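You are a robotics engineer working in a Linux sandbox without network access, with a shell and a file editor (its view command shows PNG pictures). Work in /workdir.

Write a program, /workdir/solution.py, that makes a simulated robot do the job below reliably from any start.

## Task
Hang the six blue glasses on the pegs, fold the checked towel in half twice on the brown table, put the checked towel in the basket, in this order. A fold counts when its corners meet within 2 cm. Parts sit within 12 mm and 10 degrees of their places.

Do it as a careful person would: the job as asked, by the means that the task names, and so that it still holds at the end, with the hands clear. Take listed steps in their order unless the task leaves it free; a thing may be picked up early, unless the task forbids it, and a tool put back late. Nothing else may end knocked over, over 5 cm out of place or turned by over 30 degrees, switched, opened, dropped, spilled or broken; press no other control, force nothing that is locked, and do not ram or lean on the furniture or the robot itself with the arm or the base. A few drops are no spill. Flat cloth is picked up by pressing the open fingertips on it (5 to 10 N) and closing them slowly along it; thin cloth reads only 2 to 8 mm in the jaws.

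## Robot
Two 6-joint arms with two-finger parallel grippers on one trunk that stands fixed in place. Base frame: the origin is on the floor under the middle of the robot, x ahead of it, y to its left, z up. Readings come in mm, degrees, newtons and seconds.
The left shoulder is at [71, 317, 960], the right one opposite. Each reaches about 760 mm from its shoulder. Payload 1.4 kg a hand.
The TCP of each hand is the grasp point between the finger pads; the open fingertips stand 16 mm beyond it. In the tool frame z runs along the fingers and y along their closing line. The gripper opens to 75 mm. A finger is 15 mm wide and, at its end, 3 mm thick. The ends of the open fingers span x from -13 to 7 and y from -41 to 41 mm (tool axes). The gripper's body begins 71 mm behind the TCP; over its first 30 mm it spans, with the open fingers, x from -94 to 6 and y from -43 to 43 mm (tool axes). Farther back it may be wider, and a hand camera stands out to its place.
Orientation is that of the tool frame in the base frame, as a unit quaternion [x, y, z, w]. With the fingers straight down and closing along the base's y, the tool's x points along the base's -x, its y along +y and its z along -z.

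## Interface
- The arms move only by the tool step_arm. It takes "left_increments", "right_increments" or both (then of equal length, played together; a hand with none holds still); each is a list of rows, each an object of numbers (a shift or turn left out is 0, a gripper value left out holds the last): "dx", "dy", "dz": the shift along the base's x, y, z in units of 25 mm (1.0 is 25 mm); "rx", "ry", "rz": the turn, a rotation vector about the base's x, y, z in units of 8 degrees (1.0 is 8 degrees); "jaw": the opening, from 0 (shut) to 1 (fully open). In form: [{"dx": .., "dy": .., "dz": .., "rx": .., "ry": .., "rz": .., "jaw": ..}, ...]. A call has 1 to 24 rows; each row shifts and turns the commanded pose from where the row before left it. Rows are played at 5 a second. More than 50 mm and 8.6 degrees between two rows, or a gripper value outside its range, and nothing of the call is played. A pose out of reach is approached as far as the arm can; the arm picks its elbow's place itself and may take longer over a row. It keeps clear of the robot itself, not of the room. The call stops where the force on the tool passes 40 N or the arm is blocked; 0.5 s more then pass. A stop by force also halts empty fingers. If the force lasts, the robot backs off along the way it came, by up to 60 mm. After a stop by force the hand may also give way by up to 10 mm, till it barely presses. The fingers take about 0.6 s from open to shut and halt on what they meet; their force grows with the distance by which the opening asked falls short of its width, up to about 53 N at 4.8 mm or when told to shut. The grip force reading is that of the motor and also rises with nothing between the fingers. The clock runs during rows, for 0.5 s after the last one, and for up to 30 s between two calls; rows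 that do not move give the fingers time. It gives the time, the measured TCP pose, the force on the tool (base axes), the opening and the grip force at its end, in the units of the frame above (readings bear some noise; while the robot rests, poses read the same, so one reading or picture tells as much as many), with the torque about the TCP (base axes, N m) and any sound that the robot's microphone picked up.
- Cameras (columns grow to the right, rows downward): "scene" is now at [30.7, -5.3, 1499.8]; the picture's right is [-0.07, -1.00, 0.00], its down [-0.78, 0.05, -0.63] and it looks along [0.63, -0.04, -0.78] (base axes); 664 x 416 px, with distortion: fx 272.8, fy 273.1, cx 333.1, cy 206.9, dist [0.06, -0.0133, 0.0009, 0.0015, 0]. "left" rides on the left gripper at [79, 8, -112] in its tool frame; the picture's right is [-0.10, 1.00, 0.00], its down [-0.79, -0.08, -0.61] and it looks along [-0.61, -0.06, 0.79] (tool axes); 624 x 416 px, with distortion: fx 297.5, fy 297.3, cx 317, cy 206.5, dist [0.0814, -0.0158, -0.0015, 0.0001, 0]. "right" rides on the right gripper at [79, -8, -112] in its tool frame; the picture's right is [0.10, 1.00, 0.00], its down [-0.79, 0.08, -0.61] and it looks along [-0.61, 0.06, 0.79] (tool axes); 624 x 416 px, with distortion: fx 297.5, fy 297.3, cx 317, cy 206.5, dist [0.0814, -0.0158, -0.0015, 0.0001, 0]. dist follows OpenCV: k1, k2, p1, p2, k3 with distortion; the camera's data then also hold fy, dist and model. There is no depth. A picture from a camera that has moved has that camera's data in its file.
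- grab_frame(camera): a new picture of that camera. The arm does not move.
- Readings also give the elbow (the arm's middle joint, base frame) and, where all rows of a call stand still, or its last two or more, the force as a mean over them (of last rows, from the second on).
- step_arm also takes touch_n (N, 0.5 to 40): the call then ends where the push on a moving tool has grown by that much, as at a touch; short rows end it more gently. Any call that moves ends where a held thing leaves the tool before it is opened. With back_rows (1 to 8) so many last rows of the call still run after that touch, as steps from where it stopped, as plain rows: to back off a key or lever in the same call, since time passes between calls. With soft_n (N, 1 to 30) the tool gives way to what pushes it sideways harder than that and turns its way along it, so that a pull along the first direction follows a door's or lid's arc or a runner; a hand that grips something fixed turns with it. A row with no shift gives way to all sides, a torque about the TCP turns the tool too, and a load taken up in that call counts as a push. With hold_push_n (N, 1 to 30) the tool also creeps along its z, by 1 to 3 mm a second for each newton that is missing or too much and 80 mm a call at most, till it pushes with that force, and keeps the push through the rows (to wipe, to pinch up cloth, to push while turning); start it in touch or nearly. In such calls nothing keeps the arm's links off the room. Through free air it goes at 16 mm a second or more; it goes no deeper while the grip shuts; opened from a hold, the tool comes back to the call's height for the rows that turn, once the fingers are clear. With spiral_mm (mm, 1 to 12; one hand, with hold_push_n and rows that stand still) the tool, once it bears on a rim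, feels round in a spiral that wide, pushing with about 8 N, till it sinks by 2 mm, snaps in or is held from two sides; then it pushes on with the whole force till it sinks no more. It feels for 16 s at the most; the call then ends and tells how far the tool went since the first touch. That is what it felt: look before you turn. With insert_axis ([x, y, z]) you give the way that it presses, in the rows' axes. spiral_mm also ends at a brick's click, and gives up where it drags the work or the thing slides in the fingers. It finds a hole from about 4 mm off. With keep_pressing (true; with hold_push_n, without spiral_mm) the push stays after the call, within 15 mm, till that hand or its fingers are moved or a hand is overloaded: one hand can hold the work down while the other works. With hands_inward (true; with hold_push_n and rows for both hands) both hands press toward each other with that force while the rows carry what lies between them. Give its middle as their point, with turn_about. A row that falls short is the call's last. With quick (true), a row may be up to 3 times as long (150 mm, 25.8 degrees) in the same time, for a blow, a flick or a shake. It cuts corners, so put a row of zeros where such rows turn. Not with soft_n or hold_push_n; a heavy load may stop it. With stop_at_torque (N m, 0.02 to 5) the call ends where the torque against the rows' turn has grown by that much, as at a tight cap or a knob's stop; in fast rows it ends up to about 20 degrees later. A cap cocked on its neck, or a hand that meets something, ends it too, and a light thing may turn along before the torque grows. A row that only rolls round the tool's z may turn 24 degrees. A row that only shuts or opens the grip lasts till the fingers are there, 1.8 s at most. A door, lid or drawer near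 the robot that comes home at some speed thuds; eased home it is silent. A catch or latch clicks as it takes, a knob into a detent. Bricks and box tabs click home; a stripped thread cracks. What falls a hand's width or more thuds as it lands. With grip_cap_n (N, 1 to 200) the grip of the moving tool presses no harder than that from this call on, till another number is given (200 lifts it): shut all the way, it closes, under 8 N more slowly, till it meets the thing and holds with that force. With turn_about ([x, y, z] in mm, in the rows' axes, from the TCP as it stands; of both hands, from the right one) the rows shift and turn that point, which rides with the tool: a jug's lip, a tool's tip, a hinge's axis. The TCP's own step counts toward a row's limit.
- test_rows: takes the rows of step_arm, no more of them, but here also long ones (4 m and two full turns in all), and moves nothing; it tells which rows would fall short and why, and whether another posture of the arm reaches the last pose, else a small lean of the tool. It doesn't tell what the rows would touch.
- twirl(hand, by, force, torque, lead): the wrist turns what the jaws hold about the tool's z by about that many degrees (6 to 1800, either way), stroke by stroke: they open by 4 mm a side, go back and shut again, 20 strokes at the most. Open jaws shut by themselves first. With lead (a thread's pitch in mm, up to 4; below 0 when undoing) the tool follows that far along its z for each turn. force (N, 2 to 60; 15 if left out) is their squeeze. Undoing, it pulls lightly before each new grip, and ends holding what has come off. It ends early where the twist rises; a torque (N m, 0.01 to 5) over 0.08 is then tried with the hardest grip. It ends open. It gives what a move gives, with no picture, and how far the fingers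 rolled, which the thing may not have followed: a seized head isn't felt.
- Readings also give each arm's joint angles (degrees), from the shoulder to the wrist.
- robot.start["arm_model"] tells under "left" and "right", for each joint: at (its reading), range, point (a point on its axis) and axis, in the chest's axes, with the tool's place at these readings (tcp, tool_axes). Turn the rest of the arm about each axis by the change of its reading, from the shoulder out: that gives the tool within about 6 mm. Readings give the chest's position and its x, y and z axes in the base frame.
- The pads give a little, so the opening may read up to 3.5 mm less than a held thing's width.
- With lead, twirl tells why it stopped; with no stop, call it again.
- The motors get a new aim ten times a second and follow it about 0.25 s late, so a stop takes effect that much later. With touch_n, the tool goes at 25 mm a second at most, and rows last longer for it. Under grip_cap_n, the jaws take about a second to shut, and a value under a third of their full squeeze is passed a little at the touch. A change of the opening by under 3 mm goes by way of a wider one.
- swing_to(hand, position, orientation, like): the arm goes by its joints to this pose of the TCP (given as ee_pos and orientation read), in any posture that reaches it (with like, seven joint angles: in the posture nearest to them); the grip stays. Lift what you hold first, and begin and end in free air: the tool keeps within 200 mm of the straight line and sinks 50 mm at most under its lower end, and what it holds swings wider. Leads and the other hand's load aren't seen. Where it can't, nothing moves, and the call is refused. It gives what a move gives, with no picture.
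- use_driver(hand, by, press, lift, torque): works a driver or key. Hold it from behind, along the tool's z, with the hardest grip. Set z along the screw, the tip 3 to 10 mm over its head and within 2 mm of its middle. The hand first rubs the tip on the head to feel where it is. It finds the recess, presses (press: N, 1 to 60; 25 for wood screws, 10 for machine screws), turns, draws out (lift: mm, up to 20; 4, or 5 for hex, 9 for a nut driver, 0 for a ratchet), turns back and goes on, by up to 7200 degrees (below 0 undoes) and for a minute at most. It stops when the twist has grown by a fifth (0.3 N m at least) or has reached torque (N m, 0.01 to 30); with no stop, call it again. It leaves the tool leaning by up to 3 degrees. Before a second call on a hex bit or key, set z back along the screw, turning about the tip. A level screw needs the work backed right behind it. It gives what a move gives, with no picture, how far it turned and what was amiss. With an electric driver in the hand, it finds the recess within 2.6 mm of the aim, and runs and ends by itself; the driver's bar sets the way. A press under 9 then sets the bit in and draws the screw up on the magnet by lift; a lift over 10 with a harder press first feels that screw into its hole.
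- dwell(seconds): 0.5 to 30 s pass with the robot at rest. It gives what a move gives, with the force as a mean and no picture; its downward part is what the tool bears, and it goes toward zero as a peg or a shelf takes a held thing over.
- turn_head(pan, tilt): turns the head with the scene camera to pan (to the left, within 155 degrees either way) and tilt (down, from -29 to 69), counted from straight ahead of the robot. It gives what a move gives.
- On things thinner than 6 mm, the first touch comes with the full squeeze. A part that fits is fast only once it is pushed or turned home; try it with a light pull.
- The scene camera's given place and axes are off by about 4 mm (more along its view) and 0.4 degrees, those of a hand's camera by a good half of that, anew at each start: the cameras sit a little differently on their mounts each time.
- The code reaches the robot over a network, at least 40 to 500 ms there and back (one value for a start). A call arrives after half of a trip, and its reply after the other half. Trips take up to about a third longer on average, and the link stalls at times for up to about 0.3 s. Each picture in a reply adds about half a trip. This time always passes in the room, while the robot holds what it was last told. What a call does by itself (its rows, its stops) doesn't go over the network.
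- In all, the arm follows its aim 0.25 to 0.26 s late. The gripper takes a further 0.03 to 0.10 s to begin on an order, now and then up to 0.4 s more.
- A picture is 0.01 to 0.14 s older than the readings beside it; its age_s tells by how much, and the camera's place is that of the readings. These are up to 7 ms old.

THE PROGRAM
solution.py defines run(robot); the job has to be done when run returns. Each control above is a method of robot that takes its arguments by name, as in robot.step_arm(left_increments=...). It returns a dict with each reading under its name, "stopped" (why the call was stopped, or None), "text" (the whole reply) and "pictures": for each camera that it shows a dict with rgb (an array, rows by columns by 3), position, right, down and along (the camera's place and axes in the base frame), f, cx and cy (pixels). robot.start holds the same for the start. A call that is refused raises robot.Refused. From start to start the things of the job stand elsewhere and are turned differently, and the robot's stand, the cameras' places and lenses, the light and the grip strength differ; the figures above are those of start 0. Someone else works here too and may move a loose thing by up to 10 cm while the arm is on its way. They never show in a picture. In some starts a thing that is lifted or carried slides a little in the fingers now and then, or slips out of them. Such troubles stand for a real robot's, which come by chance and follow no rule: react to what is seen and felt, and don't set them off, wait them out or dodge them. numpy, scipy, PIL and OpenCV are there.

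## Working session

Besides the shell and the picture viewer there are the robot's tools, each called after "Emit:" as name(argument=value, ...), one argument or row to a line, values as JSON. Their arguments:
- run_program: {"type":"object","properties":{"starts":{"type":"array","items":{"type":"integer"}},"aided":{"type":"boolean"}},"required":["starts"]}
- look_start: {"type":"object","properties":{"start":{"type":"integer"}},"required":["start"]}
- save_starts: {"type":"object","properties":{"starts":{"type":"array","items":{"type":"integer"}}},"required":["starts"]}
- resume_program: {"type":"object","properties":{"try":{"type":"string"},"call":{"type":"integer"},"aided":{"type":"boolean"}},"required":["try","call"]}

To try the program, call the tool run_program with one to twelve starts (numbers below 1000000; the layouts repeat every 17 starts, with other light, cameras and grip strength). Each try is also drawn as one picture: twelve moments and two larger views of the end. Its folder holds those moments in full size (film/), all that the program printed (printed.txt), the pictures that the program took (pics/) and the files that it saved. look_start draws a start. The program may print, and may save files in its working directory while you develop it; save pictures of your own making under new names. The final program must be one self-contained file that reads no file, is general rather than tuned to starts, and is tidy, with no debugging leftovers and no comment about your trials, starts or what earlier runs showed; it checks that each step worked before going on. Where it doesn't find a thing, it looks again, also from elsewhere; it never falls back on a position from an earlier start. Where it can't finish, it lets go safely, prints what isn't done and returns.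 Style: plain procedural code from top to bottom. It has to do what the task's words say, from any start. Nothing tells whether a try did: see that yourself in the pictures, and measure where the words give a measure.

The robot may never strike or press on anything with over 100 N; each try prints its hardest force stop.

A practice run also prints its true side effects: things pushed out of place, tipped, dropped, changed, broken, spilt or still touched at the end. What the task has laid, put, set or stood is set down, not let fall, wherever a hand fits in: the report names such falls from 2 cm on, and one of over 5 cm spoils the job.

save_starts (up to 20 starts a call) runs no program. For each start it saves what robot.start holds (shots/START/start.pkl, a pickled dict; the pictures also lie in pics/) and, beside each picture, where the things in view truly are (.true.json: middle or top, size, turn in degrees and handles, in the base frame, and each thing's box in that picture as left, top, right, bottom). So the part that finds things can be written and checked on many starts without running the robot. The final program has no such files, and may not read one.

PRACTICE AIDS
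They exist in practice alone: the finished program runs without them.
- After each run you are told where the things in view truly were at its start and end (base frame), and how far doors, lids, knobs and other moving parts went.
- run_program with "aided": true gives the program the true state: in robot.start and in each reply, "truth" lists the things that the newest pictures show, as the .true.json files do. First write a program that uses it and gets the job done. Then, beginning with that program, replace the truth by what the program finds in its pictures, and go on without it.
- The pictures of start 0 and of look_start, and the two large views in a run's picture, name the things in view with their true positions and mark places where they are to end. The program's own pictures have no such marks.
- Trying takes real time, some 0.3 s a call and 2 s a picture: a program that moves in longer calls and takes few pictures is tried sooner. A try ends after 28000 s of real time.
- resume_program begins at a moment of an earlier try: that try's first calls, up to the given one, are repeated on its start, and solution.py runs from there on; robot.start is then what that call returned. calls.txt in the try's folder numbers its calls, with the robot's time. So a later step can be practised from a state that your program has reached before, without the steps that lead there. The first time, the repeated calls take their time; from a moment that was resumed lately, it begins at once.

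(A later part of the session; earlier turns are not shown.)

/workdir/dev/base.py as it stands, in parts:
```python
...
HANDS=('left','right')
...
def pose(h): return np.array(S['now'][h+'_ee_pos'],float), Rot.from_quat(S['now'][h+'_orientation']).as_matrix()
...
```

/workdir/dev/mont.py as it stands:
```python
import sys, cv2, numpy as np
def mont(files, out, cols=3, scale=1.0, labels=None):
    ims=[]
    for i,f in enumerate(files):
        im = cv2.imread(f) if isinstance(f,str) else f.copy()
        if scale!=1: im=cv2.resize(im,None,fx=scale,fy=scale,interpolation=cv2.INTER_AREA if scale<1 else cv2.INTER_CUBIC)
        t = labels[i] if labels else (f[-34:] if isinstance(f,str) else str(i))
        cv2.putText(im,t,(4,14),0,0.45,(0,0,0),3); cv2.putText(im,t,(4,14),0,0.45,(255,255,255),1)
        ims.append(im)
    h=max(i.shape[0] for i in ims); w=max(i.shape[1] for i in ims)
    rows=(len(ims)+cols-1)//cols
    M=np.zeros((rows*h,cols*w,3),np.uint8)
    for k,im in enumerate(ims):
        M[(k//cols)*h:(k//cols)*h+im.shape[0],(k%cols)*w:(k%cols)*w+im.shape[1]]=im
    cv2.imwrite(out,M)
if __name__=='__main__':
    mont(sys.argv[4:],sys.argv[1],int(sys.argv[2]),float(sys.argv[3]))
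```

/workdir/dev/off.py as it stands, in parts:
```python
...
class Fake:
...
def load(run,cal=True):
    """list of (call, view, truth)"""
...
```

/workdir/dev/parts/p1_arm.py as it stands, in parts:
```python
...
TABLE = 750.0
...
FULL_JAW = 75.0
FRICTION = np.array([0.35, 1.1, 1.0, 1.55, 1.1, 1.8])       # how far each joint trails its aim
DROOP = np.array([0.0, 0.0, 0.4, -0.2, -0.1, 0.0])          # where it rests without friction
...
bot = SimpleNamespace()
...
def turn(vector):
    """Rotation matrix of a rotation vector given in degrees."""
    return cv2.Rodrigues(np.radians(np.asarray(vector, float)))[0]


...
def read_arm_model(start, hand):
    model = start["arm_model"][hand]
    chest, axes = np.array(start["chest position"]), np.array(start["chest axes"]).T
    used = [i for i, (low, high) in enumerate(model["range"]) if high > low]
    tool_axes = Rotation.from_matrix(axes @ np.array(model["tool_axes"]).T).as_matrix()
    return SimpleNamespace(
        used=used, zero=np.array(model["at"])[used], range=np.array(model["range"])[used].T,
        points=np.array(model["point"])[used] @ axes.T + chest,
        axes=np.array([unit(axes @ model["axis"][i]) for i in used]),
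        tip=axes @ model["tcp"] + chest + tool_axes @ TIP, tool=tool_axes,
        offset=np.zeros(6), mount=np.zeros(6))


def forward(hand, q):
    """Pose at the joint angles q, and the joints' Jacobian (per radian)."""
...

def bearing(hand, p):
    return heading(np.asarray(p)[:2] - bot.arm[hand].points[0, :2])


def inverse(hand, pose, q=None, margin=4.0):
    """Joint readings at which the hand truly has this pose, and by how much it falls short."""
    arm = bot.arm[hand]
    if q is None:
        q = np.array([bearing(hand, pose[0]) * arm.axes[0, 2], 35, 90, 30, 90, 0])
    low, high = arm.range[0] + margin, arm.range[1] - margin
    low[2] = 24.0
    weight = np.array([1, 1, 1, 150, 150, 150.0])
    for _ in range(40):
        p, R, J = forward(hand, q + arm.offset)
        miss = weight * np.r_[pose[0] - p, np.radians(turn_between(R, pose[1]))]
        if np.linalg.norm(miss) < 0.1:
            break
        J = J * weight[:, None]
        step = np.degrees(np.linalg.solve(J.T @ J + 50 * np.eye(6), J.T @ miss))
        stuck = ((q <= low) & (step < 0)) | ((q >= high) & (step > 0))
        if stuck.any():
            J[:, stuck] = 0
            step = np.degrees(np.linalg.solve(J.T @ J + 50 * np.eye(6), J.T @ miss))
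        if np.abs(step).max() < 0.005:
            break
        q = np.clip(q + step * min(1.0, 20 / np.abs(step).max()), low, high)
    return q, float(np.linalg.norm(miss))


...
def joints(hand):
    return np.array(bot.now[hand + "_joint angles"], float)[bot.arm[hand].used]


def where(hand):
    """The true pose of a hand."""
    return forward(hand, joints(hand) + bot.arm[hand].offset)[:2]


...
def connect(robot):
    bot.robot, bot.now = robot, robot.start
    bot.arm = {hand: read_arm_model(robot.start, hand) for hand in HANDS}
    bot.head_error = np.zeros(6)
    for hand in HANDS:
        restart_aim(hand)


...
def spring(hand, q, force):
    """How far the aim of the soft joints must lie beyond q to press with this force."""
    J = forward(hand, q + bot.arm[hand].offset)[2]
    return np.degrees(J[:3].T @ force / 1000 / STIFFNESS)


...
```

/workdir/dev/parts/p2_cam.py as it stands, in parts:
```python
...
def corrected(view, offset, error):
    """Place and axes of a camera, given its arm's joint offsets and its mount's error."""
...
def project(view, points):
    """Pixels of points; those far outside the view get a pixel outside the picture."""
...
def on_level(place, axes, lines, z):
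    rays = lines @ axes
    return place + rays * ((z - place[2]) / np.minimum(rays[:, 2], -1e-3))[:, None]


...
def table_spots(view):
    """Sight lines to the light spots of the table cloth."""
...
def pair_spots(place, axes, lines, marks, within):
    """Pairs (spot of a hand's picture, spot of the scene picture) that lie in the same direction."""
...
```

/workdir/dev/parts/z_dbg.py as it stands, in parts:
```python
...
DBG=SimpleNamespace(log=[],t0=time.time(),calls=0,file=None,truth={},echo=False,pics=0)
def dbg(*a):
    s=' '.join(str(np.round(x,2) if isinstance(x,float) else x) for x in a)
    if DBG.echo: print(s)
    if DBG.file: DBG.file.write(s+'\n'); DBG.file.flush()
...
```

```bash
cd /workdir; cat dev/parts/p2_cam.py; cat dev/parts/z_dbg.py; cat dev/build.py; cat dev/off.py
```

```text
# ---------------------------------------------------------------- cameras

TABLE_HUE = np.array([0.41, -0.43])     # log(red / green), log(blue / green) of the lit table


def look(camera):
    """A new picture, with the joint readings it was taken at."""
    view = dict(bot.robot.grab_frame(camera=camera)["pictures"][camera], name=camera)
    view["read"] = (np.array(view["position"], float),
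                    Rotation.from_matrix([view["right"], view["down"], view["along"]]).as_matrix())
    view["joints"] = {hand: joints(hand) for hand in HANDS}
    view["widths"] = {hand: width(hand) for hand in HANDS}
    add_colours(view)
    return correct(view)


def add_colours(view):
    """Log colour ratios u and v, balanced so that the table has its known hue."""
    rgb = cv2.GaussianBlur(view["rgb"].astype(np.float32), (0, 0), 0.8)
    log = np.log(rgb + 8)
    hue = np.dstack([log[..., 0] - log[..., 1], log[..., 2] - log[..., 1]])
    bright = rgb[::3, ::3, 0] > 60
    samples, mode = hue[::3, ::3][bright], TABLE_HUE
    for radius in (0.25, 0.15, 0.08, 0.06):
        near = np.linalg.norm(samples - mode, axis=1) < radius
        if near.sum() > 100:
            mode = np.median(samples[near], axis=0)
    hue += (TABLE_HUE - mode).astype(np.float32)
    level = np.median(rgb[::3, ::3, 0][bright][near]) if near.sum() > 100 else 140.0
    view.update(u=hue[..., 0], v=hue[..., 1], light=rgb / level)


def corrected(view, offset, error):
    """Place and axes of a camera, given its arm's joint offsets and its mount's error."""
    place, axes = view["read"]
    place, axes = place + error[:3] @ axes, turn(error[3:]) @ axes
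    if view["name"] in HANDS:
        q = view["joints"][view["name"]]
        (p0, R0, _), (p1, R1, _) = forward(view["name"], q), forward(view["name"], q + offset)
        place, axes = p1 + R1 @ R0.T @ (place - p0), axes @ R0 @ R1.T
    return place, axes


def correct(view):
    arm = bot.arm.get(view["name"])
    view["place"], view["axes"] = (corrected(view, arm.offset, arm.mount) if arm
                                   else corrected(view, None, bot.head_error))
    return view


def project(view, points):
    """Pixels of points; those far outside the view get a pixel outside the picture."""
    X = (np.asarray(points, float) - view["place"]) @ view["axes"].T
    depth = np.maximum(X[..., 2], 1e-6)
    x, y = X[..., 0] / depth, X[..., 1] / depth
    outside = np.hypot(x, y) > 1.8
    x, y = np.where(outside, -1.8, x), np.where(outside, -1.8, y)
    k1, k2, p1, p2, k3 = view["dist"]
    r2 = np.minimum(x * x + y * y, 3.3)
    gain = 1 + r2 * (k1 + r2 * (k2 + r2 * k3))
    return np.stack([view["f"] * (x * gain + 2 * p1 * x * y + p2 * (r2 + 2 * x * x)) + view["cx"],
                     view["fy"] * (y * gain + 2 * p2 * x * y + p1 * (r2 + 2 * y * y)) + view["cy"]], -1)


def sight_lines(view, pixels):
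    """Directions of pixels in the camera's own axes, scaled to a depth of 1."""
    if not len(pixels):
        return np.zeros((0, 3))
    K = np.array([[view["f"], 0, view["cx"]], [0, view["fy"], view["cy"]], [0, 0, 1.0]])
    flat = cv2.undistortPoints(np.asarray(pixels, float).reshape(-1, 1, 2), K,
                               np.array(view["dist"], float))[:, 0]
    return np.c_[flat, np.ones(len(flat))]


def on_level(place, axes, lines, z):
    rays = lines @ axes
    return place + rays * ((z - place[2]) / np.minimum(rays[:, 2], -1e-3))[:, None]


def plan_grid(centre, half, cell):
    """Points of a square map seen from above; its rows run along x and its columns along y."""
    steps = np.arange(-half, half + cell / 2, cell)
    return np.dstack(np.meshgrid(centre[0] + steps, centre[1] + steps, indexing="ij"))


def from_above(view, layer, grid, z=TABLE, outside=0.0):
    """A layer of a picture, resampled on a map at the height z."""
    pixels = project(view, np.dstack([grid, np.full(grid.shape[:2], z)])).astype(np.float32)
    return cv2.remap(layer.astype(np.float32), pixels[..., 0], pixels[..., 1], cv2.INTER_LINEAR,
                     borderValue=outside)


def map_point(grid, cell_index):
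    return grid[0, 0] + np.asarray(cell_index, float) * (grid[1, 1] - grid[0, 0])


# ---------------------------------------------------------------- calibration

def table_spots(view):
    """Sight lines to the light spots of the table cloth."""
    grid = plan_grid((600, 50), 640, 2.0)
    plain = np.hypot(view["u"] - 0.39, 0.7 * (view["v"] + 0.44)) < 0.11
    plain = ndi.binary_erosion(ndi.binary_closing(plain, iterations=2), iterations=3)
    known = (from_above(view, plain, grid) > 0.99).astype(np.float32)
    shade = from_above(view, np.log(view["light"][..., :2].sum(2) + 0.05), grid) * known
    fine, coarse = (cv2.GaussianBlur(shade, (0, 0), s) / (cv2.GaussianBlur(known, (0, 0), s) + 1e-3)
                    for s in (2.2, 8))
    spots = (fine - coarse) * known
    peaks = (spots == ndi.maximum_filter(spots, 13)) & (spots > 0.035)
    peaks &= ndi.distance_transform_edt(known) > 5
    found = []
    for i, j in np.argwhere(peaks[6:-6, 6:-6]):
        patch = np.maximum(spots[i:i + 13, j:j + 13] - 0.5 * spots[i + 6, j + 6], 0)
        point = at(map_point(grid, np.array(ndi.center_of_mass(patch)) + (i, j)), TABLE)
        if unit(view["place"] - point)[2] > 0.3:
            found.append(point)
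    return sight_lines(view, project(view, found) if found else [])


def pair_spots(place, axes, lines, marks, within):
    """Pairs (spot of a hand's picture, spot of the scene picture) that lie in the same direction."""
    rays, wanted = lines @ axes, marks - place
    cosine = (rays / np.linalg.norm(rays, axis=1)[:, None]) @ (
        wanted / np.linalg.norm(wanted, axis=1)[:, None]).T
    angle = np.degrees(np.arccos(np.minimum(cosine.max(1), 1)))
    return np.flatnonzero(angle < within), cosine.argmax(1)[angle < within], angle


def calibrate(scene, views):
    """Find the joints' offsets and the cameras' errors from spots that two cameras both see."""
    scene_lines = table_spots(scene)
    views = [dict(view, lines=table_spots(view)) for view in views]
    views = [view for view in views if len(view["lines"]) > 1]
    marks = on_level(scene["place"], scene["axes"], scene_lines, TABLE)
    x = np.zeros(30)    # joint offsets and mount of each hand, then the head
    for k, hand in enumerate(HANDS):
        own = [view for view in views if view["name"] == hand]
        frames = [forward(hand, view["joints"][hand]) for view in own]
        if len(own) < 3 or len(marks) < 6:
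            return False

        def agreement(twist):
            total = 0.0
            for view, (tip, R, _) in zip(own, frames):
                spin = turn(R @ twist)
                angle = pair_spots(tip + spin @ (view["read"][0] - tip), view["read"][1] @ spin.T,
                                   view["lines"], marks, 0)[2]
                total += np.exp(-(angle / 1.8) ** 2).sum()
            return total - 0.01 * np.dot(twist, twist)

        twist = max(itertools.product(np.arange(-7.5, 8, 1.5), repeat=3), key=agreement)
        J = np.vstack([J / [[8], [8], [8], [0.02], [0.02], [0.02]] for _, _, J in frames])
        wanted = np.concatenate([np.r_[0, 0, 0, R @ twist / 0.02] for _, R, _ in frames])
        x[12 * k:12 * k + 6] = np.linalg.lstsq(J, wanted, rcond=None)[0]

    def camera(view, x):
        first = 12 * HANDS.index(view["name"])
        return corrected(view, x[first:first + 6], x[first + 6:first + 12])

    def misses(x):
        marks = on_level(*corrected(scene, None, x[24:]), scene_lines, TABLE)
        out = []
        for view, (own, other, _) in zip(views, pairs):
            place, axes = camera(view, x)
            X = (marks[other] - place) @ axes.T
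            out.append(((X - view["lines"][own] * X[:, 2:])[:, :2] / 2.5).ravel())
        return np.concatenate(out)

    def cost(x):
        miss = misses(x)
        tips = [forward(v["name"], v["joints"][v["name"]] + x[12 * HANDS.index(v["name"]):][:6])[0]
                - forward(v["name"], v["joints"][v["name"]])[0] for v in views]
        return np.r_[miss / (1 + miss ** 2) ** 0.25, x / spread, np.ravel(tips) / 20]

    spread = np.r_[[1, 3, 3, 3, 2, 2, 1.5, 1.5, 1.5, 0.2, 0.2, 0.2] * 2, 3, 3, 5, 0.4, 0.4, 0.4]
    for within in (3.5, 2.5, 1.8):
        marks = on_level(*corrected(scene, None, x[24:]), scene_lines, TABLE)
        pairs = [pair_spots(*camera(view, x), view["lines"], marks, within) for view in views]
        x = least_squares(cost, x, x_scale=spread, max_nfev=5).x
    counts = [sum(len(p[0]) for p, v in zip(pairs, views) if v["name"] == hand) for hand in HANDS]
    dbg("calib", counts, [len(v["lines"]) for v in views], len(marks), round(2.5 * np.median(np.abs(misses(x))), 2), x[:12], x[12:24], x[24:])  #DBG
    for k, hand in enumerate(HANDS):
        arm = bot.arm[hand]
        arm.offset, arm.mount = x[12 * k:12 * k + 6], x[12 * k + 6:12 * k + 12]
        arm.aim = forward(hand, arm.goal + arm.offset)[:2]
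    bot.head_error = x[24:]
    return min(counts) >= 14 and np.median(np.abs(misses(x))) < 1


# ---- development only
import time, pickle
np.set_printoptions(precision=1, suppress=True, linewidth=200)
DBG=SimpleNamespace(log=[],t0=time.time(),calls=0,file=None,truth={},echo=False,pics=0)
def dbg(*a):
    s=' '.join(str(np.round(x,2) if isinstance(x,float) else x) for x in a)
    if DBG.echo: print(s)
    if DBG.file: DBG.file.write(s+'\n'); DBG.file.flush()
def dbg_call(targets):
    r=bot.now
    extra=[l[:110] for l in r['text'].split('\n') if 'reach' in l or 'sound' in l or 'heard' in l or 'thud' in l or 'clear' in l]
    s=f"   [{DBG.calls}] t={r['clock']} real={time.time()-DBG.t0:.0f} {r['stopped'] or ''} {' '.join(extra)}"
    for h in targets:
        p,R=where(h); a=bot.arm[h]
        s+=f" {h[0]}:{p} off{p-a.aim[0]} rot{turn_between(a.aim[1],R)} F{r[h+'_contact_force']} w{r[h+'_width']}/{r[h+'_finger_force']}"
    dbg(s)
def truth(name): return DBG.truth.get(name)
def dbg_save(name,img): cv2.imwrite(f'dbg_{DBG.calls:03d}_{name}.png',img)
class Proxy:
    def __init__(s,r):
        s.r=r; s.start=r.start; s.Refused=r.Refused; s.keep('start',{},r.start)
    def keep(s,name,kw,r):
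        gl=[t for t in r.get('truth') or [] if t['name']=='blue glass']
        for t in r.get('truth') or []: DBG.truth[t['name']]=t
        if gl: DBG.truth['glasses']=gl
        rec={k:v for k,v in r.items() if k not in('pictures','text')}
        rec['pictures']={c:dict(p,rgb=cv2.imencode('.png',p['rgb'])[1]) for c,p in (r.get('pictures') or {}).items()}
        cal={h:(a.offset,a.mount) for h,a in bot.arm.items()} if hasattr(bot,'arm') else None
        DBG.log.append(dict(call=DBG.calls,name=name,kw=kw,r=rec,cal=cal,head=getattr(bot,'head_error',None)))
    def __getattr__(s,name):
        def f(**kw):
            r=getattr(s.r,name)(**kw); DBG.calls+=1; s.keep(name,kw,r)
            if name=='grab_frame':
                t=[t for t in r.get('truth') or [] if t['name']=='checked towel']
                dbg(f"   [{DBG.calls}] look {kw['camera']}",*([np.array(t[0]['own_corners']).astype(int).tolist(),t[0]['lies_open'],t[0]['top_z']] if t else []))
            return r
        return f
_run=run
def run(robot):
    DBG.file=open('log.txt','w'); DBG.t0=time.time()
    try: _run(Proxy(robot))
    finally:
        dbg('END real',time.time()-DBG.t0); pickle.dump(DBG.log,open('log.pkl','wb'))
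import sys,glob,re
def source(extra=None,final=False):
    files=sorted(glob.glob('/workdir/dev/parts/p*.py'))
    if extra: files=[f for f in files if 'p9' not in f]+[extra]
    s=''.join(open(f).read() for f in files)
    if final: return ''.join(l for l in s.splitlines(True) if '#DBG' not in l)
    if not re.search(r'^def run\(',s,re.M): s+='\ndef run(robot): pass\n'
    return s+open('/workdir/dev/parts/z_dbg.py').read()
if __name__=='__main__':
    a=sys.argv[1:] 
    s=source(final=True) if a==['final'] else source(a[0] if a else None)
    compile(s,'solution.py','exec'); open('/workdir/solution.py','w').write(s)
"""offline: load the current code and the logs"""
import build,sys,pickle,glob,os
from mont import mont
exec(compile(build.source(),'sol','exec'))
DBG.echo=True
class Fake:
    def __init__(s,start): s.start=start
    def grab_frame(s,camera): return dict(pictures={camera:s.pic})
def fake_look(now,cam,pic):
    bot.now=now; bot.robot.pic=pic; return look(cam)
def load(run,cal=True):
    """list of (call, view, truth)"""
    L=pickle.load(open(f'/workdir/runs/{run}/log.pkl','rb'))
    st=L[0]['r']
    if 'arm_model' not in st: st=pickle.load(open('/workdir/shots/3/start.pkl','rb'))
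    connect(Fake(st)); now=st; out=[]
    for e in L:
        if 'clock' in e['r']: now=e['r']
        if e['name']=='grab_frame':
            if cal and e['cal']:
                for h in HANDS: bot.arm[h].offset,bot.arm[h].mount=e['cal'][h]
                bot.head_error=e['head']
            for cam,p in e['r']['pictures'].items():
                v=fake_look(now,cam,dict(p,rgb=cv2.imdecode(p['rgb'],1))); v['call']=e['call']; v['truth']={t['name']:t for t in e['r'].get('truth') or []}; v['all']=e['r'].get('truth') or []; v['now']=now
                out.append(v)
    return out
def bgr(v): return cv2.cvtColor(v['rgb'],cv2.COLOR_RGB2BGR).copy()
```

```bash
cd /workdir; cat dev/t_cal.py; echo ------; cat dev/t_cal2.py; echo -----; cat dev/t_cal3.py; echo ----; cat dev/fit4.py; echo ----; cat dev/sil.py; echo; cat dev/e2.py
```

```text
from off import *
import time, json
from sil import edges, flat_uv, sdf, solid
for st in (3,4,5,10):
    connect(Fake(pickle.load(open(f'../shots/{st}/start.pkl','rb'))))
    L=pickle.load(open(f'../runs/005_start{st}/log.pkl','rb'))
    V=[(e['tag'],fake_look(e['now'],cam,c)) for e in L for cam,c in (e['pics'] or {}).items()]
    t=time.time(); ok=calibrate(V[0][1],[v for t,v in V if t in('T',) and v['name']!='scene']); print(st,ok,time.time()-t)
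    F=pickle.load(open('fit1.pkl','rb'))[st]
    for (cam,x,n,nb,nr),(t,v) in zip(F[:8],V):
        if nb<200 and cam!='scene' or cam=='scene' and v is not V[0][1]: continue
        correct(v); tp,ta=v['read'][0]+x[:3],v['read'][1]@turn(x[3:]).T
        P=np.array([[450,400,800.]]) if cam=='scene' else (v['place']+v['axes'][2]*140)[None]
        print('   ',cam,'point err',((P-tp)@ta.T@v['axes']+v['place']-P)[0],'rot',turn_between(ta.T,v['axes'].T))
------
from off import *
for st in (3,10):
    connect(Fake(pickle.load(open(f'../shots/{st}/start.pkl','rb'))))
    L=pickle.load(open(f'../runs/005_start{st}/log.pkl','rb'))
    V=[(e['tag'],fake_look(e['now'],cam,c)) for e in L for cam,c in (e['pics'] or {}).items()]
    F=pickle.load(open('fit1.pkl','rb'))[st]
    W=[]
    for (cam,x,n,nb,nr),(t,v) in zip(F[:9],V):
        W.append((v['read'][0]+x[:3],v['read'][1]@turn(x[3:]).T,table_spots(v)))
    for z in (740,745,750,755,760):
        m=on_level(*W[0],z); out=[]
        for w in W[3:]:
            if not len(w[2]): continue
            p=on_level(*w,z); d=p[:,None]-m[None]; k=np.linalg.norm(d,axis=2).argmin(1); d=d[np.arange(len(p)),k]; out.append(d[np.linalg.norm(d,axis=1)<25])
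        out=np.concatenate(out); print(st,z,len(out),np.median(out,0),np.median(np.abs(out),0))
    vs=[v for t,v in V if t in('T',) and v['name']!='scene']
    calibrate(V[0][1],vs); s=correct(V[0][1]); m=on_level(s['place'],s['axes'],table_spots(s),750)
    ims=[]
    for v in [s]+vs[:4]+vs[7:11]:
        l=table_spots(v); v0=dict(v); correct(v); im=bgr(v)
        for p in project(v,m): cv2.circle(im,tuple(p.astype(int)),7,(0,255,0))
        for p in project(v,on_level(v['place'],v['axes'],l,750)): cv2.circle(im,tuple(p.astype(int)),2,(255,255,0),-1)
        ims.append(im)
    mont(ims,'m1.png',3,1)
-----
from off import *
import base
out={}
for st in (3,4,5,10):
    connect(Fake(pickle.load(open(f'../shots/{st}/start.pkl','rb'))))
    L=pickle.load(open(f'../runs/005_start{st}/log.pkl','rb'))
    V=[dict(fake_look(e['now'],cam,c),tag=e['tag'],e=e) for e in L for cam,c in (e['pics'] or {}).items()]
    F=pickle.load(open('fit1.pkl','rb'))[st]
    for v in V:
        v['lines']=table_spots(v); v['sil']=None
        for cam,x,n,nb,nr in F:
            if v['name']=='left' and n['clock']==v['e']['now']['clock'] and nb>200: v['sil']=x
    calibrate(V[0],[v for v in V if v['tag'] in 'TBL'])
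    s=correct(V[0]); marks=on_level(s['place'],s['axes'],s['lines'],750)
    for v in V:
        correct(v); v['x']=np.r_[v['place']-v['read'][0],turn_between(v['read'][1].T,v['axes'].T)]
        v['pair']=pair_spots(v['place'],v['axes'],v['lines'],marks,1.5 if v['name']!='scene' else 0.7) if len(v['lines']) else ([],[],[])
    V=[v for v in V if len(v['pair'][0])>=(6 if v['sil'] is None else 2)]
    cam=lambda v,x:(v['read'][0]+x[:3],v['read'][1]@turn(x[3:]).T)
    n=len(V)
    def f(X):
        M=np.c_[X[6*n:].reshape(-1,2),np.full(len(marks),750.5)]; o=[]
        for i,v in enumerate(V):
            x=X[6*i:6*i+6]; p,a=cam(v,x); Y=(M[v['pair'][1]]-p)@a.T
            r=((Y[:,:2]/Y[:,2:]-v['lines'][v['pair'][0],:2])*300/(0.5+250/Y[:,2:])).ravel(); o.append(r/(1+r*r)**.25)
            o.append((x-v['sil'])/[1,1,1,.15,.15,.15] if v['sil'] is not None else x/[15,15,15,6,6,6])
        return np.concatenate(o+[(X[6*n:]-marks[:,:2].ravel())/100])
    r=least_squares(f,np.r_[np.concatenate([v['x'] for v in V]),marks[:,:2].ravel()],max_nfev=12)
    print(st,n,np.median(np.abs(r.fun)))
    out[st]=[]
    for i,v in enumerate(V):
        x=r.x[6*i:6*i+6]
        if v['name']=='scene': print('  scene',x); continue
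        h=v['name']; q=v['joints'][h]; qc,_=base.ik(h,*v['e']['cmd'][h],q)
        out[st].append((h,q,qc-q,x,len(v['pair'][0]),v['sil'] is not None,v['read'][0]))
pickle.dump(out,open('poses.pkl','wb'))
----
from base import *
np.set_printoptions(precision=2)
D=pickle.load(open('poses.pkl','rb'))
def torque(h,q):
    p,R,P,A=chain(h,q)
    ms=[(1.2,(P[1]+P[2])/2,1),(1.0,(P[2]+P[3])/2,2),(0.4,P[4],3),(0.4,P[5],4),(0.7,p+R@[-40,0,-90],5)]
    return np.array([sum(np.cross(c-P[j],[0,0,-9.81*m])@A[j] for m,c,k in ms if k>=j) for j in range(6)])/1000
sets=[]
for st in D:
    L=pickle.load(open(f'../runs/005_start{st}/log.pkl','rb'))
    for h in HANDS:
        state={}; s=np.zeros(6); prev=None; qp=None
        for e in L:
            q=np.delete(np.array(e['now'][h+'_joint angles']),2)
            if prev is not None and np.linalg.norm(prev[0]-e['cmd'][h][0])>1:
                for p,R in line(prev,e['cmd'][h],12):
                    qq,_=ik(h,p,R,qp); s=np.clip(s+(qq-qp)/np.array([.7,1.5,1.5,2,1.5,2]),-1,1); qp=qq
            prev=e['cmd'][h]; 
            if qp is None: qp=q
            state[tuple(q)]=s.copy()
        rows=[]
        for hh,q,lag,x,n,sil,cp in D[st]:
            if hh!=h: continue
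            p,R,P,A=chain(h,q); J=np.c_[np.cross(A,p-P)*np.pi/180,A].T
            y=np.r_[x[:3]+np.cross(np.radians(x[3:]),p-cp),x[3:]]
            T=np.zeros((6,6)); T[:3,:3]=R; T[3:,3:]=R
            w=np.array([1,1,1,4,4,4])*(1 if sil else min(1,n/16))
            rows.append((J,T,torque(h,q),state[tuple(q)],y,w,q))
        sets.append((st,h,rows))
for name,ps,pb,pm in (('sag',3,1e-4,1e-4),('sag+backlash',3,1,1e-4),('sag+gain',3,1e-4,1),('all',3,1,1)):
    M=24;N=M*len(sets)+6; A=[];Y=[];I=[]
    for i,(st,h,rows) in enumerate(sets):
        qm=np.mean([r[-1] for r in rows],0)
        for J,T,tau,s,y,w,q in rows:
            a=np.zeros((6,N)); a[:,M*i:M*i+24]=np.c_[J,T,J*s,J*(q-qm)/50]; a[:,-6:]=J*tau
            A.append(a*w[:,None]);Y.append(y*w);I.append(i)
    prior=np.r_[([3]*6+[2]*3+[.3]*3+[pb]*6+[pm]*6)*len(sets),[ps]*6]
    X=np.linalg.lstsq(np.r_[np.concatenate(A),np.diag(1/prior)],np.r_[np.concatenate(Y),np.zeros(N)],rcond=None)[0]
    r=(np.array(A)@X-np.array(Y))/[1,1,1,4,4,4]; I=np.array(I)
    print(name,'sag',X[-6:],'rms',np.sqrt((r**2).mean(0)))
    if name!='sag':
      for i,(st,h,rows) in enumerate(sets): print('   ',st,h[0],*([X[M*i:M*i+12]] if name=='all' else []),X[M*i+12:M*i+18] if pb>.1 else '',X[M*i+18:M*i+24] if pm>.1 else '',np.sqrt((r[I==i]**2).mean(0)))
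----
from base import *
from scipy.optimize import least_squares
from scipy import ndimage as ndi
ANG=np.linspace(0,2*np.pi,20,endpoint=False); RING=np.c_[np.cos(ANG),np.sin(ANG),0*ANG]
def solid(xy,prof): return np.concatenate([RING*r+[xy[0],xy[1],z] for r,z in prof])
def flat_uv(c,uv): 
    return cv2.undistortPoints(np.asarray(uv,float).reshape(-1,1,2),K_of(c),np.array(c['dist'],float))[:,0]*c['f']
def sdf(pos,ax,f,bodies,pts):
    best=np.full(len(pts),60.)
    for B in bodies:
        X=(B-pos)@ax.T
        X=X[X[:,2]>15]
        if len(X)<6: continue
        p=X[:,:2]/X[:,2:]*f
        hull=p[cv2.convexHull(p.astype(np.float32),returnPoints=False)[:,0]]
        e=np.roll(hull,-1,0)-hull; n=np.c_[e[:,1],-e[:,0]]/(np.linalg.norm(e,axis=1)[:,None]+1e-9)
        best=np.minimum(best,(pts@n.T-(n*hull).sum(1)).max(1))
    return best
def chans(c):
    rgb=cv2.GaussianBlur(c['rgb'].astype(np.float32),(0,0),0.8)
    r,g,b=rgb[...,0],rgb[...,1],rgb[...,2]
    return rgb,(b-r)/(b+r+20),(r-g)/(r+g+20)+np.minimum(0,(b-g)/(b+g+20))
def edge(mask,bad,step=3):
    m=mask.astype(np.uint8)
    cs,_=cv2.findContours(cv2.resize(m,None,fx=2,fy=2,interpolation=cv2.INTER_NEAREST),cv2.RETR_LIST,cv2.CHAIN_APPROX_NONE)
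    P=[c[::step*2,0] for c in cs if len(c)>60]
    if not P: return np.zeros((0,2))
    P=np.concatenate(P); i=P//2
    H,W=m.shape
    ok=(i[:,0]>2)&(i[:,1]>2)&(i[:,0]<W-3)&(i[:,1]<H-3)&~bad[i[:,1],i[:,0]]
    return (P[ok]-0.5)/2
def edges(c):
    rgb,bl,rd=chans(c)
    blue=ndi.binary_opening(bl>0.16,iterations=2); red=ndi.binary_opening(rd>0.3,iterations=2)
    lab,n=ndi.label(red); 
    if n: red=lab==1+np.argmax(ndi.sum(red,lab,range(1,n+1)))
    red=ndi.binary_fill_holes(red); 
    grey=ndi.binary_opening((rgb.max(2)<90)&(np.abs(bl)<0.1),iterations=2)
    bad=ndi.binary_dilation(grey,iterations=4)
    return edge(blue,bad),edge(red,bad|ndi.binary_dilation(blue,iterations=5))

TABLE_UV=np.array([0.41,-0.43])
def chroma(c,sigma=0.8):
    rgb=cv2.GaussianBlur(c['rgb'].astype(np.float32),(0,0),sigma)
    l=np.log(rgb+8); uv=np.dstack([l[...,0]-l[...,1],l[...,2]-l[...,1]])
    s=uv[::3,::3][(rgb[::3,::3,0]>60)]; m=TABLE_UV
    for r in (0.25,0.15,0.08,0.06):
        near=np.linalg.norm(s-m,axis=1)<r
        if near.sum()>100: m=np.median(s[near],0)
    uv=uv-m+TABLE_UV
    return rgb,uv[...,0],uv[...,1]
def edges(c):
    rgb,u,v=chroma(c)
    blue=ndi.binary_opening((v-u>0.1)&(rgb[...,2]>45),iterations=2)
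    red=ndi.binary_opening((u>0.55)&(u+v>0.28),iterations=1)
    lab,n=ndi.label(red)
    big=np.flatnonzero(np.bincount(lab.ravel())[1:]>(300 if c['f']!=297.5 else 500))+1
    red=ndi.binary_fill_holes(np.isin(lab,big))
    grey=ndi.binary_opening((rgb.max(2)<100)&(u<0.3)&(v>-0.55)&~blue,iterations=3)
    bad=ndi.binary_dilation(grey,iterations=4)
    return edge(blue,bad),edge(red,bad|ndi.binary_dilation(blue,iterations=5))

def run(robot):
    begin(robot)
    try:
        T={t['name']:t for t in robot.start.get('truth') or []}
        tray=np.array(T['draining tray']['centre']); tw=np.array(T['checked towel']['centre'])
        move({'left':([250,420,1020],tool(30,25)),'right':([230,-430,1020],tool(-30,25))},tag='ready')
        for pan,tilt in ((10,52),(-15,58),(30,45)):
            note(robot.turn_head(pan=pan,tilt=tilt)); look('scene','survey')
        note(robot.turn_head(pan=10,tilt=52))
        L=[(-130,0,960,0,0,0),(-60,-60,940,5,0,0),(-60,60,930,10,10,0),(0,0,920,15,0,20),(-40,0,930,30,0,0),(20,-50,920,45,0,0),(20,60,920,45,10,0),(120,0,920,45,0,0),(190,40,930,50,0,0),(60,0,960,25,-25,0),(-20,-120,930,20,20,-30)]
        for dx,dy,z,tilt,az,roll in L:
            p=np.array([tray[0]+dx,tray[1]+dy,z]); R=tool(bearing('left',p)+az,tilt,roll)
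            if ik('left',p,R)[1]>1: print('skip',p); continue
            go('left',p,R,tag='L'); look('left','L')
        L=[(-120,0,940,15,0,0),(-60,60,900,20,20,0),(-40,-40,900,30,0,0),(20,0,880,40,20,0),(-100,100,860,10,-20,20),(-60,0,1000,35,0,0),(-140,-30,850,25,30,0)]
        for h in HANDS:
          for dx,dy,z,tilt,az,roll in L:
            s=1 if h=='left' else -1
            p=np.array([tw[0]+dx,tw[1]+dy*s-(0 if h=='left' else 60),z]); R=tool(bearing(h,p)+az*s,tilt+(0 if h=='left' else 8),roll*s)
            if ik(h,p,R)[1]>1: print('skip',p); continue
            go(h,p,R,tag='T'); look(h,'T')
          look('scene','witharm')
          if h=='left': go('left',[250,420,1020],tool(30,25),tag='park')
        for p,tilt,az in (([400,-200,930],10,0),([450,-100,900],20,-30),([380,-330,950],10,20),([450,-300,900],35,30)):
            go('right',p,tool(bearing('right',p)+az,tilt),tag='B'); look('right','B')
    finally: dump()
```

View /workdir/start0/pics/000_scene.png

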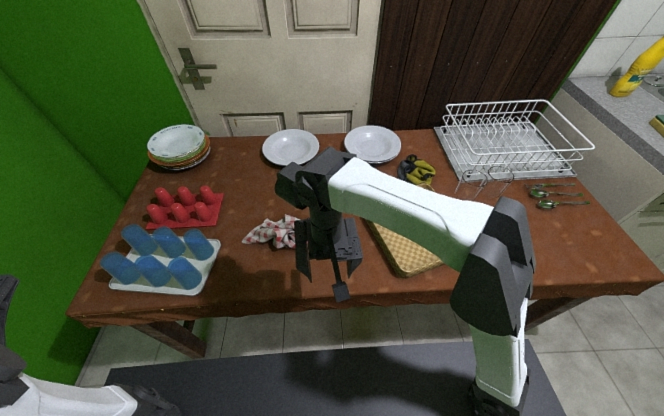

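```bash
cd /workdir/dev; cat > fit5.py <<'EOF'
from off import *
np.set_printoptions(precision=2)
D=pickle.load(open('poses.pkl','rb'))
sets=[]
for st in D:
    connect(Fake(pickle.load(open(f'../shots/{st}/start.pkl','rb'))))
    for h in HANDS:
        rows=[]
        for hh,q,lag,x,n,sil,cp in D[st]:
            if hh!=h: continue
            p,R,J=forward(h,q); lev=J[2]/300; J=J.copy(); J[:3]*=np.pi/180
            y=np.r_[x[:3]+np.cross(np.radians(x[3:]),p-cp),x[3:]]
            T=np.zeros((6,6)); T[:3,:3]=R; T[3:,3:]=R
            w=np.array([1,1,1,4,4,4])*(1 if sil else min(1,n/16))
            rows.append((J,T,lev,lag,y,w,q))
        sets.append((st,h,rows)); 
        if st==3: print(h,np.mean([r[-1] for r in rows],0),np.std([r[-1] for r in rows],0))
for name,ps,pb,pm in (('none',1e-4,1e-4,1e-4),('sag',3,1e-4,1e-4),('gain',1e-4,1e-4,1),('sag+gain',3,1e-4,1),('sag+gain+lag',3,1,1)):
    M=18;N=M*len(sets)+12; A=[];Y=[];I=[]
    for i,(st,h,rows) in enumerate(sets):
        qm=np.mean([r[-1] for r in rows],0)
        for J,T,tau,s,y,w,q in rows:
            a=np.zeros((6,N)); a[:,M*i:M*i+M]=np.c_[J,T,J*(q-qm)/50]; a[:,-6:]=J*tau; a[:,-12:-6]=J*np.clip((s+DROOP)/FRICTION,-1,1)
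            A.append(a*w[:,None]);Y.append(y*w);I.append(i)
    prior=np.r_[([3]*6+[2]*3+[.3]*3+[pm]*6)*len(sets),[pb]*6,[ps]*6]
    X=np.linalg.lstsq(np.r_[np.concatenate(A),np.diag(1/prior)],np.r_[np.concatenate(Y),np.zeros(N)],rcond=None)[0]
    r=(np.array(A)@X-np.array(Y))/[1,1,1,4,4,4]; I=np.array(I)
    print(name,'sag',X[-6:],'lag',X[-12:-6],'rms',np.sqrt((r**2).mean(0)))
    if name=='sag+gain+lag':
      for i,(st,h,rows) in enumerate(sets): print('   ',st,h[0],X[M*i:M*i+6],X[M*i+6:M*i+12],X[M*i+12:M*i+18],np.sqrt((r[I==i]**2).mean(0)))
EOF
python3 fit5.py
```

```text
left [-2.49 21.73 91.48 43.51 91.1   3.21] [20.9   9.82 12.86 18.06  4.88 15.13]
right [30.63 31.62 81.61 41.05 92.34  0.77] [18.73 11.68 15.41 12.54  9.13 19.78]
none sag [-0. -0. -0. -0. -0. -0.] lag [-0. -0.  0. -0. -0. -0.] rms [2.28 3.36 1.6  0.31 0.4  0.48]
sag sag [  0.     0.01  -1.79   0.42  -0.62 -10.49] lag [-0. -0.  0. -0. -0. -0.] rms [2.3  3.35 1.24 0.31 0.33 0.46]
gain sag [ 0. -0. -0. -0. -0.  0.] lag [-0. -0.  0. -0. -0. -0.] rms [1.36 1.71 1.22 0.32 0.28 0.51]
sag+gain sag [-0.   -0.69 -0.33 -0.47 -1.71  1.34] lag [-0. -0.  0. -0. -0. -0.] rms [1.36 1.69 1.1  0.32 0.27 0.51]
sag+gain+lag sag [-0.   -0.59 -0.48 -0.28 -0.35 -0.07] lag [-0.23 -0.07 -0.04 -0.29 -0.24 -0.28] rms [1.18 1.45 1.08 0.32 0.26 0.45]
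    3 l [ 0.29  0.91 -2.88  3.59  1.14 -0.75] [-3.18 -1.03  2.57  0.21  0.24  0.03] [-1.54 -0.61  0.32  0.48  0.19 -0.25] [1.2  1.86 0.71 0.25 0.24 0.68]
    3 r [ 0.43 -0.89 -0.05 -0.73  1.53 -1.96] [-0.71  1.66  2.31  0.18  0.05 -0.05] [-0.48 -0.11  0.34  0.93  0.42 -0.27] [0.99 0.96 1.21 0.25 0.14 0.23]
    4 l [-0.54  1.04 -2.53  3.22  0.59  1.26] [ 0.8  -0.59 -0.96 -0.01  0.25 -0.  ] [-1.1  -0.32  0.11  0.18  0.11 -0.36] [0.86 1.14 1.22 0.22 0.21 0.37]
    4 r [-1.34  3.77 -3.86  3.93  1.18  1.18] [-3.21 -0.37  0.25 -0.38  0.15  0.02] [-0.88 -1.89  0.08  0.2   0.08  0.05] [0.99 1.07 1.47 0.2  0.27 0.17]
    5 l [-1.15 -1.59  0.21 -1.05 -2.15  1.28] [ 0.99  1.39 -1.41  0.41  0.22 -0.04] [ 0.2  -0.05  0.48 -0.73 -0.2  -1.69] [1.11 1.23 1.16 0.31 0.31 0.45]
    5 r [-0.75 -0.29 -0.51 -0.26 -2.17  1.32] [ 0.45 -2.65 -3.54 -0.27 -0.14  0.06] [-0.48  0.19  0.07 -0.4  -0.6  -1.73] [1.52 2.21 1.24 0.66 0.44 0.32]
    10 l [-0.69  2.67 -5.18  5.8   0.53 -3.39] [-0.13 -3.2   1.11 -0.16  0.17  0.1 ] [-1.99 -0.66  0.99  0.14 -0.2  -0.49] [1.62 1.76 0.9  0.34 0.24 0.64]
    10 r [ 0.71 -0.95  0.29 -1.57  2.11  0.86] [-1.11  3.03  1.23  0.13  0.02 -0.05] [-0.38 -0.18  0.36  0.82  0.3   0.09] [1.02 0.85 0.26 0.21 0.07 0.19]
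```

```bash
cd /workdir/dev; python3 - <<'EOF'
import re
s=open('parts/p1_arm.py').read()
s=s.replace("""        offset=np.zeros(6), mount=np.zeros(6))
""","""        errors=np.zeros(18))    # joints' offsets, joints' gains, camera's mount
""")
s=s.replace('''def bearing(hand, p):''','''def true_joints(hand, q, errors=None):
    """The angles at which the joints truly stand when they read q."""
    errors = bot.arm[hand].errors if errors is None else errors
    return q + errors[:6] + errors[6:12] * (q - POSTURE) / 50


def bearing(hand, p):''')
s=s.replace("""        q = np.array([bearing(hand, pose[0]) * arm.axes[0, 2], 35, 90, 30, 90, 0])
""","""        q = np.r_[bearing(hand, pose[0]) * arm.axes[0, 2], POSTURE[1:]]
""")
s=s.replace("forward(hand, q + arm.offset)","forward(hand, true_joints(hand, q))")
s=s.replace("forward(hand, joints(hand) + bot.arm[hand].offset)","forward(hand, true_joints(hand, joints(hand)))")
s=s.replace("forward(hand, q + bot.arm[hand].offset)","forward(hand, true_joints(hand, q))")
s=s.replace("FRICTION = np","POSTURE = np.array([0.0, 30.0, 88.0, 38.0, 90.0, 0.0])      # usual joint angles at work\nFRICTION = np",1)
open('parts/p1_arm.py','w').write(s)

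s=open('parts/p2_cam.py').read()
a=s.index('def corrected('); b=s.index('def project(')
s=s[:a]+'''def corrected(view, errors):
    """Place and axes of a camera, given the errors of its arm and of its mount."""
    place, axes = view["read"]
    place, axes = place + errors[-6:-3] @ axes, turn(errors[-3:]) @ axes
    if view["name"] in HANDS:
        hand = view["name"]
        q = view["joints"][hand]
        (p0, R0, _), (p1, R1, _) = forward(hand, q), forward(hand, true_joints(hand, q, errors))
        place, axes = p1 + R1 @ R0.T @ (place - p0), axes @ R0 @ R1.T
    return place, axes


def correct(view):
    arm = bot.arm.get(view["name"])
    view["place"], view["axes"] = corrected(view, arm.errors if arm else bot.head_error)
    return view


'''+s[b:]
a=s.index('def calibrate(')
s=s[:a]+'''def first_offsets(hand, views, marks):
    """Joint offsets that give the twist of the tool at which most spots agree."""
    frames = [forward(hand, view["joints"][hand]) for view in views]

    def agreement(twist):
        total = 0.0
        for view, (tip, R, _) in zip(views, frames):
            spin = turn(R @ twist)
            angle = pair_spots(tip + spin @ (view["read"][0] - tip), view["read"][1] @ spin.T,
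                               view["spots"], marks, 0)[2]
            total += np.exp(-(angle / 1.8) ** 2).sum()
        return total - 0.01 * np.dot(twist, twist)

    twist = max(itertools.product(np.arange(-7.5, 8, 1.5), repeat=3), key=agreement)
    J = np.vstack([J / [[8], [8], [8], [0.02], [0.02], [0.02]] for _, _, J in frames])
    wanted = np.concatenate([np.r_[0, 0, 0, R @ twist / 0.02] for _, R, _ in frames])
    return np.linalg.lstsq(J, wanted, rcond=None)[0]


def slopes(function, x, step=0.02):
    """Value of a function and its Jacobian."""
    value = function(x)
    return value, np.array([(function(x + dx) - value) / step for dx in step * np.eye(len(x))]).T


def calibrate(scene, views):
    """Find the errors of both arms and of the cameras from spots that two cameras both see."""
    for view in [scene] + views:
        if "spots" not in view:
            view["spots"] = table_spots(view)
    views = [view for view in views if len(view["spots"]) > 1]
    marks = on_level(*scene["read"], scene["spots"], TABLE)
    x = np.zeros(42)
    spread = np.r_[[1, 3, 3, 3, 2, 2] + [1.0] * 6 + [1.5] * 3 + [0.2] * 3]
    spread = np.r_[spread, spread, 3, 3, 5, 0.35, 0.35, 0.35]
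    for k, hand in enumerate(HANDS):
        own = [view for view in views if view["name"] == hand]
        if len(own) < 3 or len(marks) < 6:
            return False
        x[18 * k:18 * k + 6] = first_offsets(hand, own, marks)

    for within in (3.5, 3.0, 2.5, 2.0, 2.0, 1.6, 1.6):
        normal, pull = np.diag(spread ** -2.0), -x / spread ** 2
        left_over = {hand: [] for hand in HANDS}
        marks = on_level(*corrected(scene, x[36:]), scene["spots"], TABLE)
        for view in views:
            hand = view["name"]
            used = np.r_[18 * HANDS.index(hand) + np.arange(18), 36:42]
            own, other, _ = pair_spots(*corrected(view, x[used[:18]]), view["spots"], marks, within)

            def misses(errors):
                place, axes = corrected(view, errors[:18])
                X = (on_level(*corrected(scene, errors[18:]), scene["spots"][other], TABLE) - place) @ axes.T
                q = view["joints"][hand]
                tip = forward(hand, true_joints(hand, q, errors))[0] - forward(hand, q)[0]
                return np.r_[(X - view["spots"][own] * X[:, 2:])[:, :2].ravel(), tip / 10]

            miss, J = slopes(misses, x[used])
            play = J[:, :6] * 0.3
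            weight = np.linalg.inv(np.diag(4 + miss ** 2) + play @ play.T)
            normal[np.ix_(used, used)] += J.T @ weight @ J
            pull[used] -= J.T @ weight @ miss
            left_over[hand] += list(np.abs(miss[:-3]))
        x += np.linalg.solve(normal, pull)
    dbg("calib", [(len(m) // 2, round(float(np.median(m)), 2)) for m in left_over.values()], sum(len(v["spots"]) for v in views), len(marks), x[:18], x[18:36], x[36:])  #DBG
    for k, hand in enumerate(HANDS):
        arm = bot.arm[hand]
        arm.errors = x[18 * k:18 * k + 18]
        arm.aim = forward(hand, true_joints(hand, arm.goal))[:2]
    bot.head_error = x[36:]
    return all(len(miss) >= 36 and np.median(miss) < 2.0 for miss in left_over.values())
'''
open('parts/p2_cam.py','w').write(s)
s=open('parts/z_dbg.py').read()
s=s.replace("{h:(a.offset,a.mount) for","{h:a.errors.copy() for")
open('parts/z_dbg.py','w').write(s)
s=open('off.py').read()
s=s.replace("bot.arm[h].offset,bot.arm[h].mount=","bot.arm[h].errors=")
open('off.py','w').write(s)
EOF
python3 t_cal.py
```

```text
calib [(84, 2.14), (78, 1.46)] 216 73 [ 0.2  1.9 -2.3  3.6  1.1 -1.4 -0.8 -0.1  0.   0.3 -0.  -0.1  0.4 -0.1  0.1 -0.  -0.  -0. ] [ 0.8 -0.1  0.8 -0.3  1.8 -1.9  0.1 -0.1 -0.1  0.1 -0.1 -0.2 -0.2 -0.1 -0.3  0.   0.   0. ] [ 1.5  0.9 -0.   0.1 -0.2  0.2]
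3 False 2.941746473312378
    scene point err [-4.6 -0.8 -4.5] rot [-0.1 -0.4  0.2]
    left point err [-6.6  4.6  0.7] rot [-0.4  0.8 -1.2]
    left point err [-6.2  1.8 -0.2] rot [ 0.3  0.5 -0.6]
    left point err [-5.3  5.1 -1.7] rot [ 0.3  0.6 -0.7]
    left point err [-5.1  2.4 -3. ] rot [ 0.1  0.1 -0.9]
    left point err [-3.7  4.9  1.1] rot [ 0.4  0.1 -0.7]
calib [(75, 2.26), (59, 2.82)] 206 45 [-0.1  0.5  0.2  2.8  0.6  1.3 -0.5 -0.2 -0.3 -0.  -0.4 -0.3  0.3 -0.6 -0.7 -0.  -0.   0. ] [-0.1  3.6 -2.9  5.3  0.7  1.4 -1.  -0.7 -0.3 -0.1  0.  -0.1 -0.3  0.2  0.1 -0.   0.  -0. ] [-0.2  2.8 -1.8  0.6 -0.2 -0.2]
4 False 2.682248592376709
    scene point err [ -8.2   2.  -10. ] rot [-0.1  0.3  0.2]
    left point err [-10.6   1.1  -6.3] rot [-0.1  0.7 -0.4]
    left point err [-9.1  0.7 -4.8] rot [-0.   0.8 -0.4]
    left point err [-8.2  2.7 -5.4] rot [ 0.3  0.6 -0.2]
    left point err [-8.4  0.3 -6.2] rot [-0.1  0.5 -0.7]
    left point err [-5.9  1.7 -3.9] rot [0.  0.  0.2]
calib [(81, 3.33), (63, 5.22)] 229 59 [-0.9 -1.1  1.3 -0.9 -2.6  1.4 -0.3 -0.1 -0.7 -0.4 -0.5 -1.   0.9 -0.1 -0.7 -0.  -0.   0.1] [-0.4 -0.6  0.7  0.4 -1.5  0.7 -0.4  0.4 -0.6 -0.  -0.7 -1.2  0.2 -0.8 -1.   0.  -0.  -0. ] [-0.9  0.5  3.2 -0.   0.1 -0.1]
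5 False 2.6572585105895996
    scene point err [-4.  -2.6 -3.8] rot [-0.6 -0.6  0.3]
    left point err [-0.3 -8.7 -4.5] rot [-0.5  1.3 -0.6]
    left point err [ 0.2 -6.  -2.1] rot [ 0.2 -0.1 -0.6]
    left point err [ 0.8 -3.3 -3.1] rot [0.1 0.3 0.5]
    left point err [ 0.3 -7.5 -4.5] rot [ 0.2  0.2 -1.6]
    left point err [ 2.8 -4.2 -0.9] rot [ 0.  -1.4  0.8]
calib [(64, 2.48), (83, 1.56)] 203 51 [ 0.1  2.8 -2.9  4.7  1.1 -3.5 -0.9 -0.2 -0.1  0.1  0.1 -0.4  0.6  0.1  0.2 -0.  -0.  -0. ] [ 1.1 -0.7  1.4 -0.7  2.3  1.   0.1 -0.  -0.1  0.1 -0.1 -0.1  0.9 -0.1 -0.3  0.   0.   0. ] [ 1.9  0.5 -2.2  0.1 -0.1  0.2]
10 False 2.7089121341705322
    scene point err [ -3.8  -0.6 -10.7] rot [-1.   0.1  0. ]
    left point err [-5.   6.8 -2.9] rot [ 0.1  0.3 -1. ]
    left point err [-3.8  3.8 -3.1] rot [-0.2  0.4 -0.7]
    left point err [-3.  10.  -2.3] rot [ 0.7 -0.  -0.6]
    left point err [-3.1  3.5 -4.4] rot [ 0.3  0.  -0.7]
    left point err [-1.   6.6  2.4] rot [ 0.3 -0.3 -0.5]
```

```bash
cd /workdir/dev; sed -i 's/for st in (3,10)/for st in (3,10,4,5)/' t_cal2.py; python3 t_cal2.py
```

```text
3 740 36 [ 7.1 -8.9  0. ] [7.1 9.4 0. ]
3 745 38 [ 4.7 -4.   0. ] [4.7 5.  0. ]
3 750 38 [1.6 1.2 0. ] [2.  1.6 0. ]
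3 755 38 [-0.9  5.3  0. ] [1.5 5.3 0. ]
3 760 34 [-3.9  9.2  0. ] [4.2 9.3 0. ]
calib [(84, 2.14), (78, 1.46)] 216 73 [ 0.2  1.9 -2.3  3.6  1.1 -1.4 -0.8 -0.1  0.   0.3 -0.  -0.1  0.4 -0.1  0.1 -0.  -0.  -0. ] [ 0.8 -0.1  0.8 -0.3  1.8 -1.9  0.1 -0.1 -0.1  0.1 -0.1 -0.2 -0.2 -0.1 -0.3  0.   0.   0. ] [ 1.5  0.9 -0.   0.1 -0.2  0.2]
10 740 30 [ 6.4 -9.9  0. ] [ 6.4 10.2  0. ]
10 745 29 [ 5.2 -5.1  0. ] [5.2 5.1 0. ]
10 750 29 [ 2.6 -1.3  0. ] [3.  1.9 0. ]
10 755 29 [1.9 3.3 0. ] [2.3 3.6 0. ]
10 760 29 [-1.4  8.2  0. ] [3.4 8.2 0. ]
calib [(64, 2.48), (83, 1.56)] 203 51 [ 0.1  2.8 -2.9  4.7  1.1 -3.5 -0.9 -0.2 -0.1  0.1  0.1 -0.4  0.6  0.1  0.2 -0.  -0.  -0. ] [ 1.1 -0.7  1.4 -0.7  2.3  1.   0.1 -0.  -0.1  0.1 -0.1 -0.1  0.9 -0.1 -0.3  0.   0.   0. ] [ 1.9  0.5 -2.2  0.1 -0.1  0.2]
4 740 42 [ 2.9 -8.7  0. ] [2.9 8.7 0. ]
4 745 45 [ 1.8 -4.1  0. ] [1.9 4.1 0. ]
4 750 47 [-0.  -0.6  0. ] [2.6 1.5 0. ]
4 755 48 [-1.5  3.4  0. ] [4.  3.6 0. ]
4 760 47 [-4.1  7.6  0. ] [5.7 7.7 0. ]
calib [(75, 2.26), (59, 2.82)] 206 45 [-0.1  0.5  0.2  2.8  0.6  1.3 -0.5 -0.2 -0.3 -0.  -0.4 -0.3  0.3 -0.6 -0.7 -0.  -0.   0. ] [-0.1  3.6 -2.9  5.3  0.7  1.4 -1.  -0.7 -0.3 -0.1  0.  -0.1 -0.3  0.2  0.1 -0.   0.  -0. ] [-0.2  2.8 -1.8  0.6 -0.2 -0.2]
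5 740 33 [10.8 -7.1  0. ] [10.8  7.1  0. ]
5 745 35 [ 6.7 -3.8  0. ] [6.7 3.8 0. ]
5 750 35 [2.9 0.2 0. ] [2.9 0.8 0. ]
5 755 36 [-0.1  3.9  0. ] [1.1 4.1 0. ]
5 760 36 [-3.5  6.8  0. ] [3.6 6.9 0. ]
calib [(81, 3.33), (63, 5.22)] 229 59 [-0.9 -1.1  1.3 -0.9 -2.6  1.4 -0.3 -0.1 -0.7 -0.4 -0.5 -1.   0.9 -0.1 -0.7 -0.  -0.   0.1] [-0.4 -0.6  0.7  0.4 -1.5  0.7 -0.4  0.4 -0.6 -0.  -0.7 -1.2  0.2 -0.8 -1.   0.  -0.  -0. ] [-0.9  0.5  3.2 -0.   0.1 -0.1]
```

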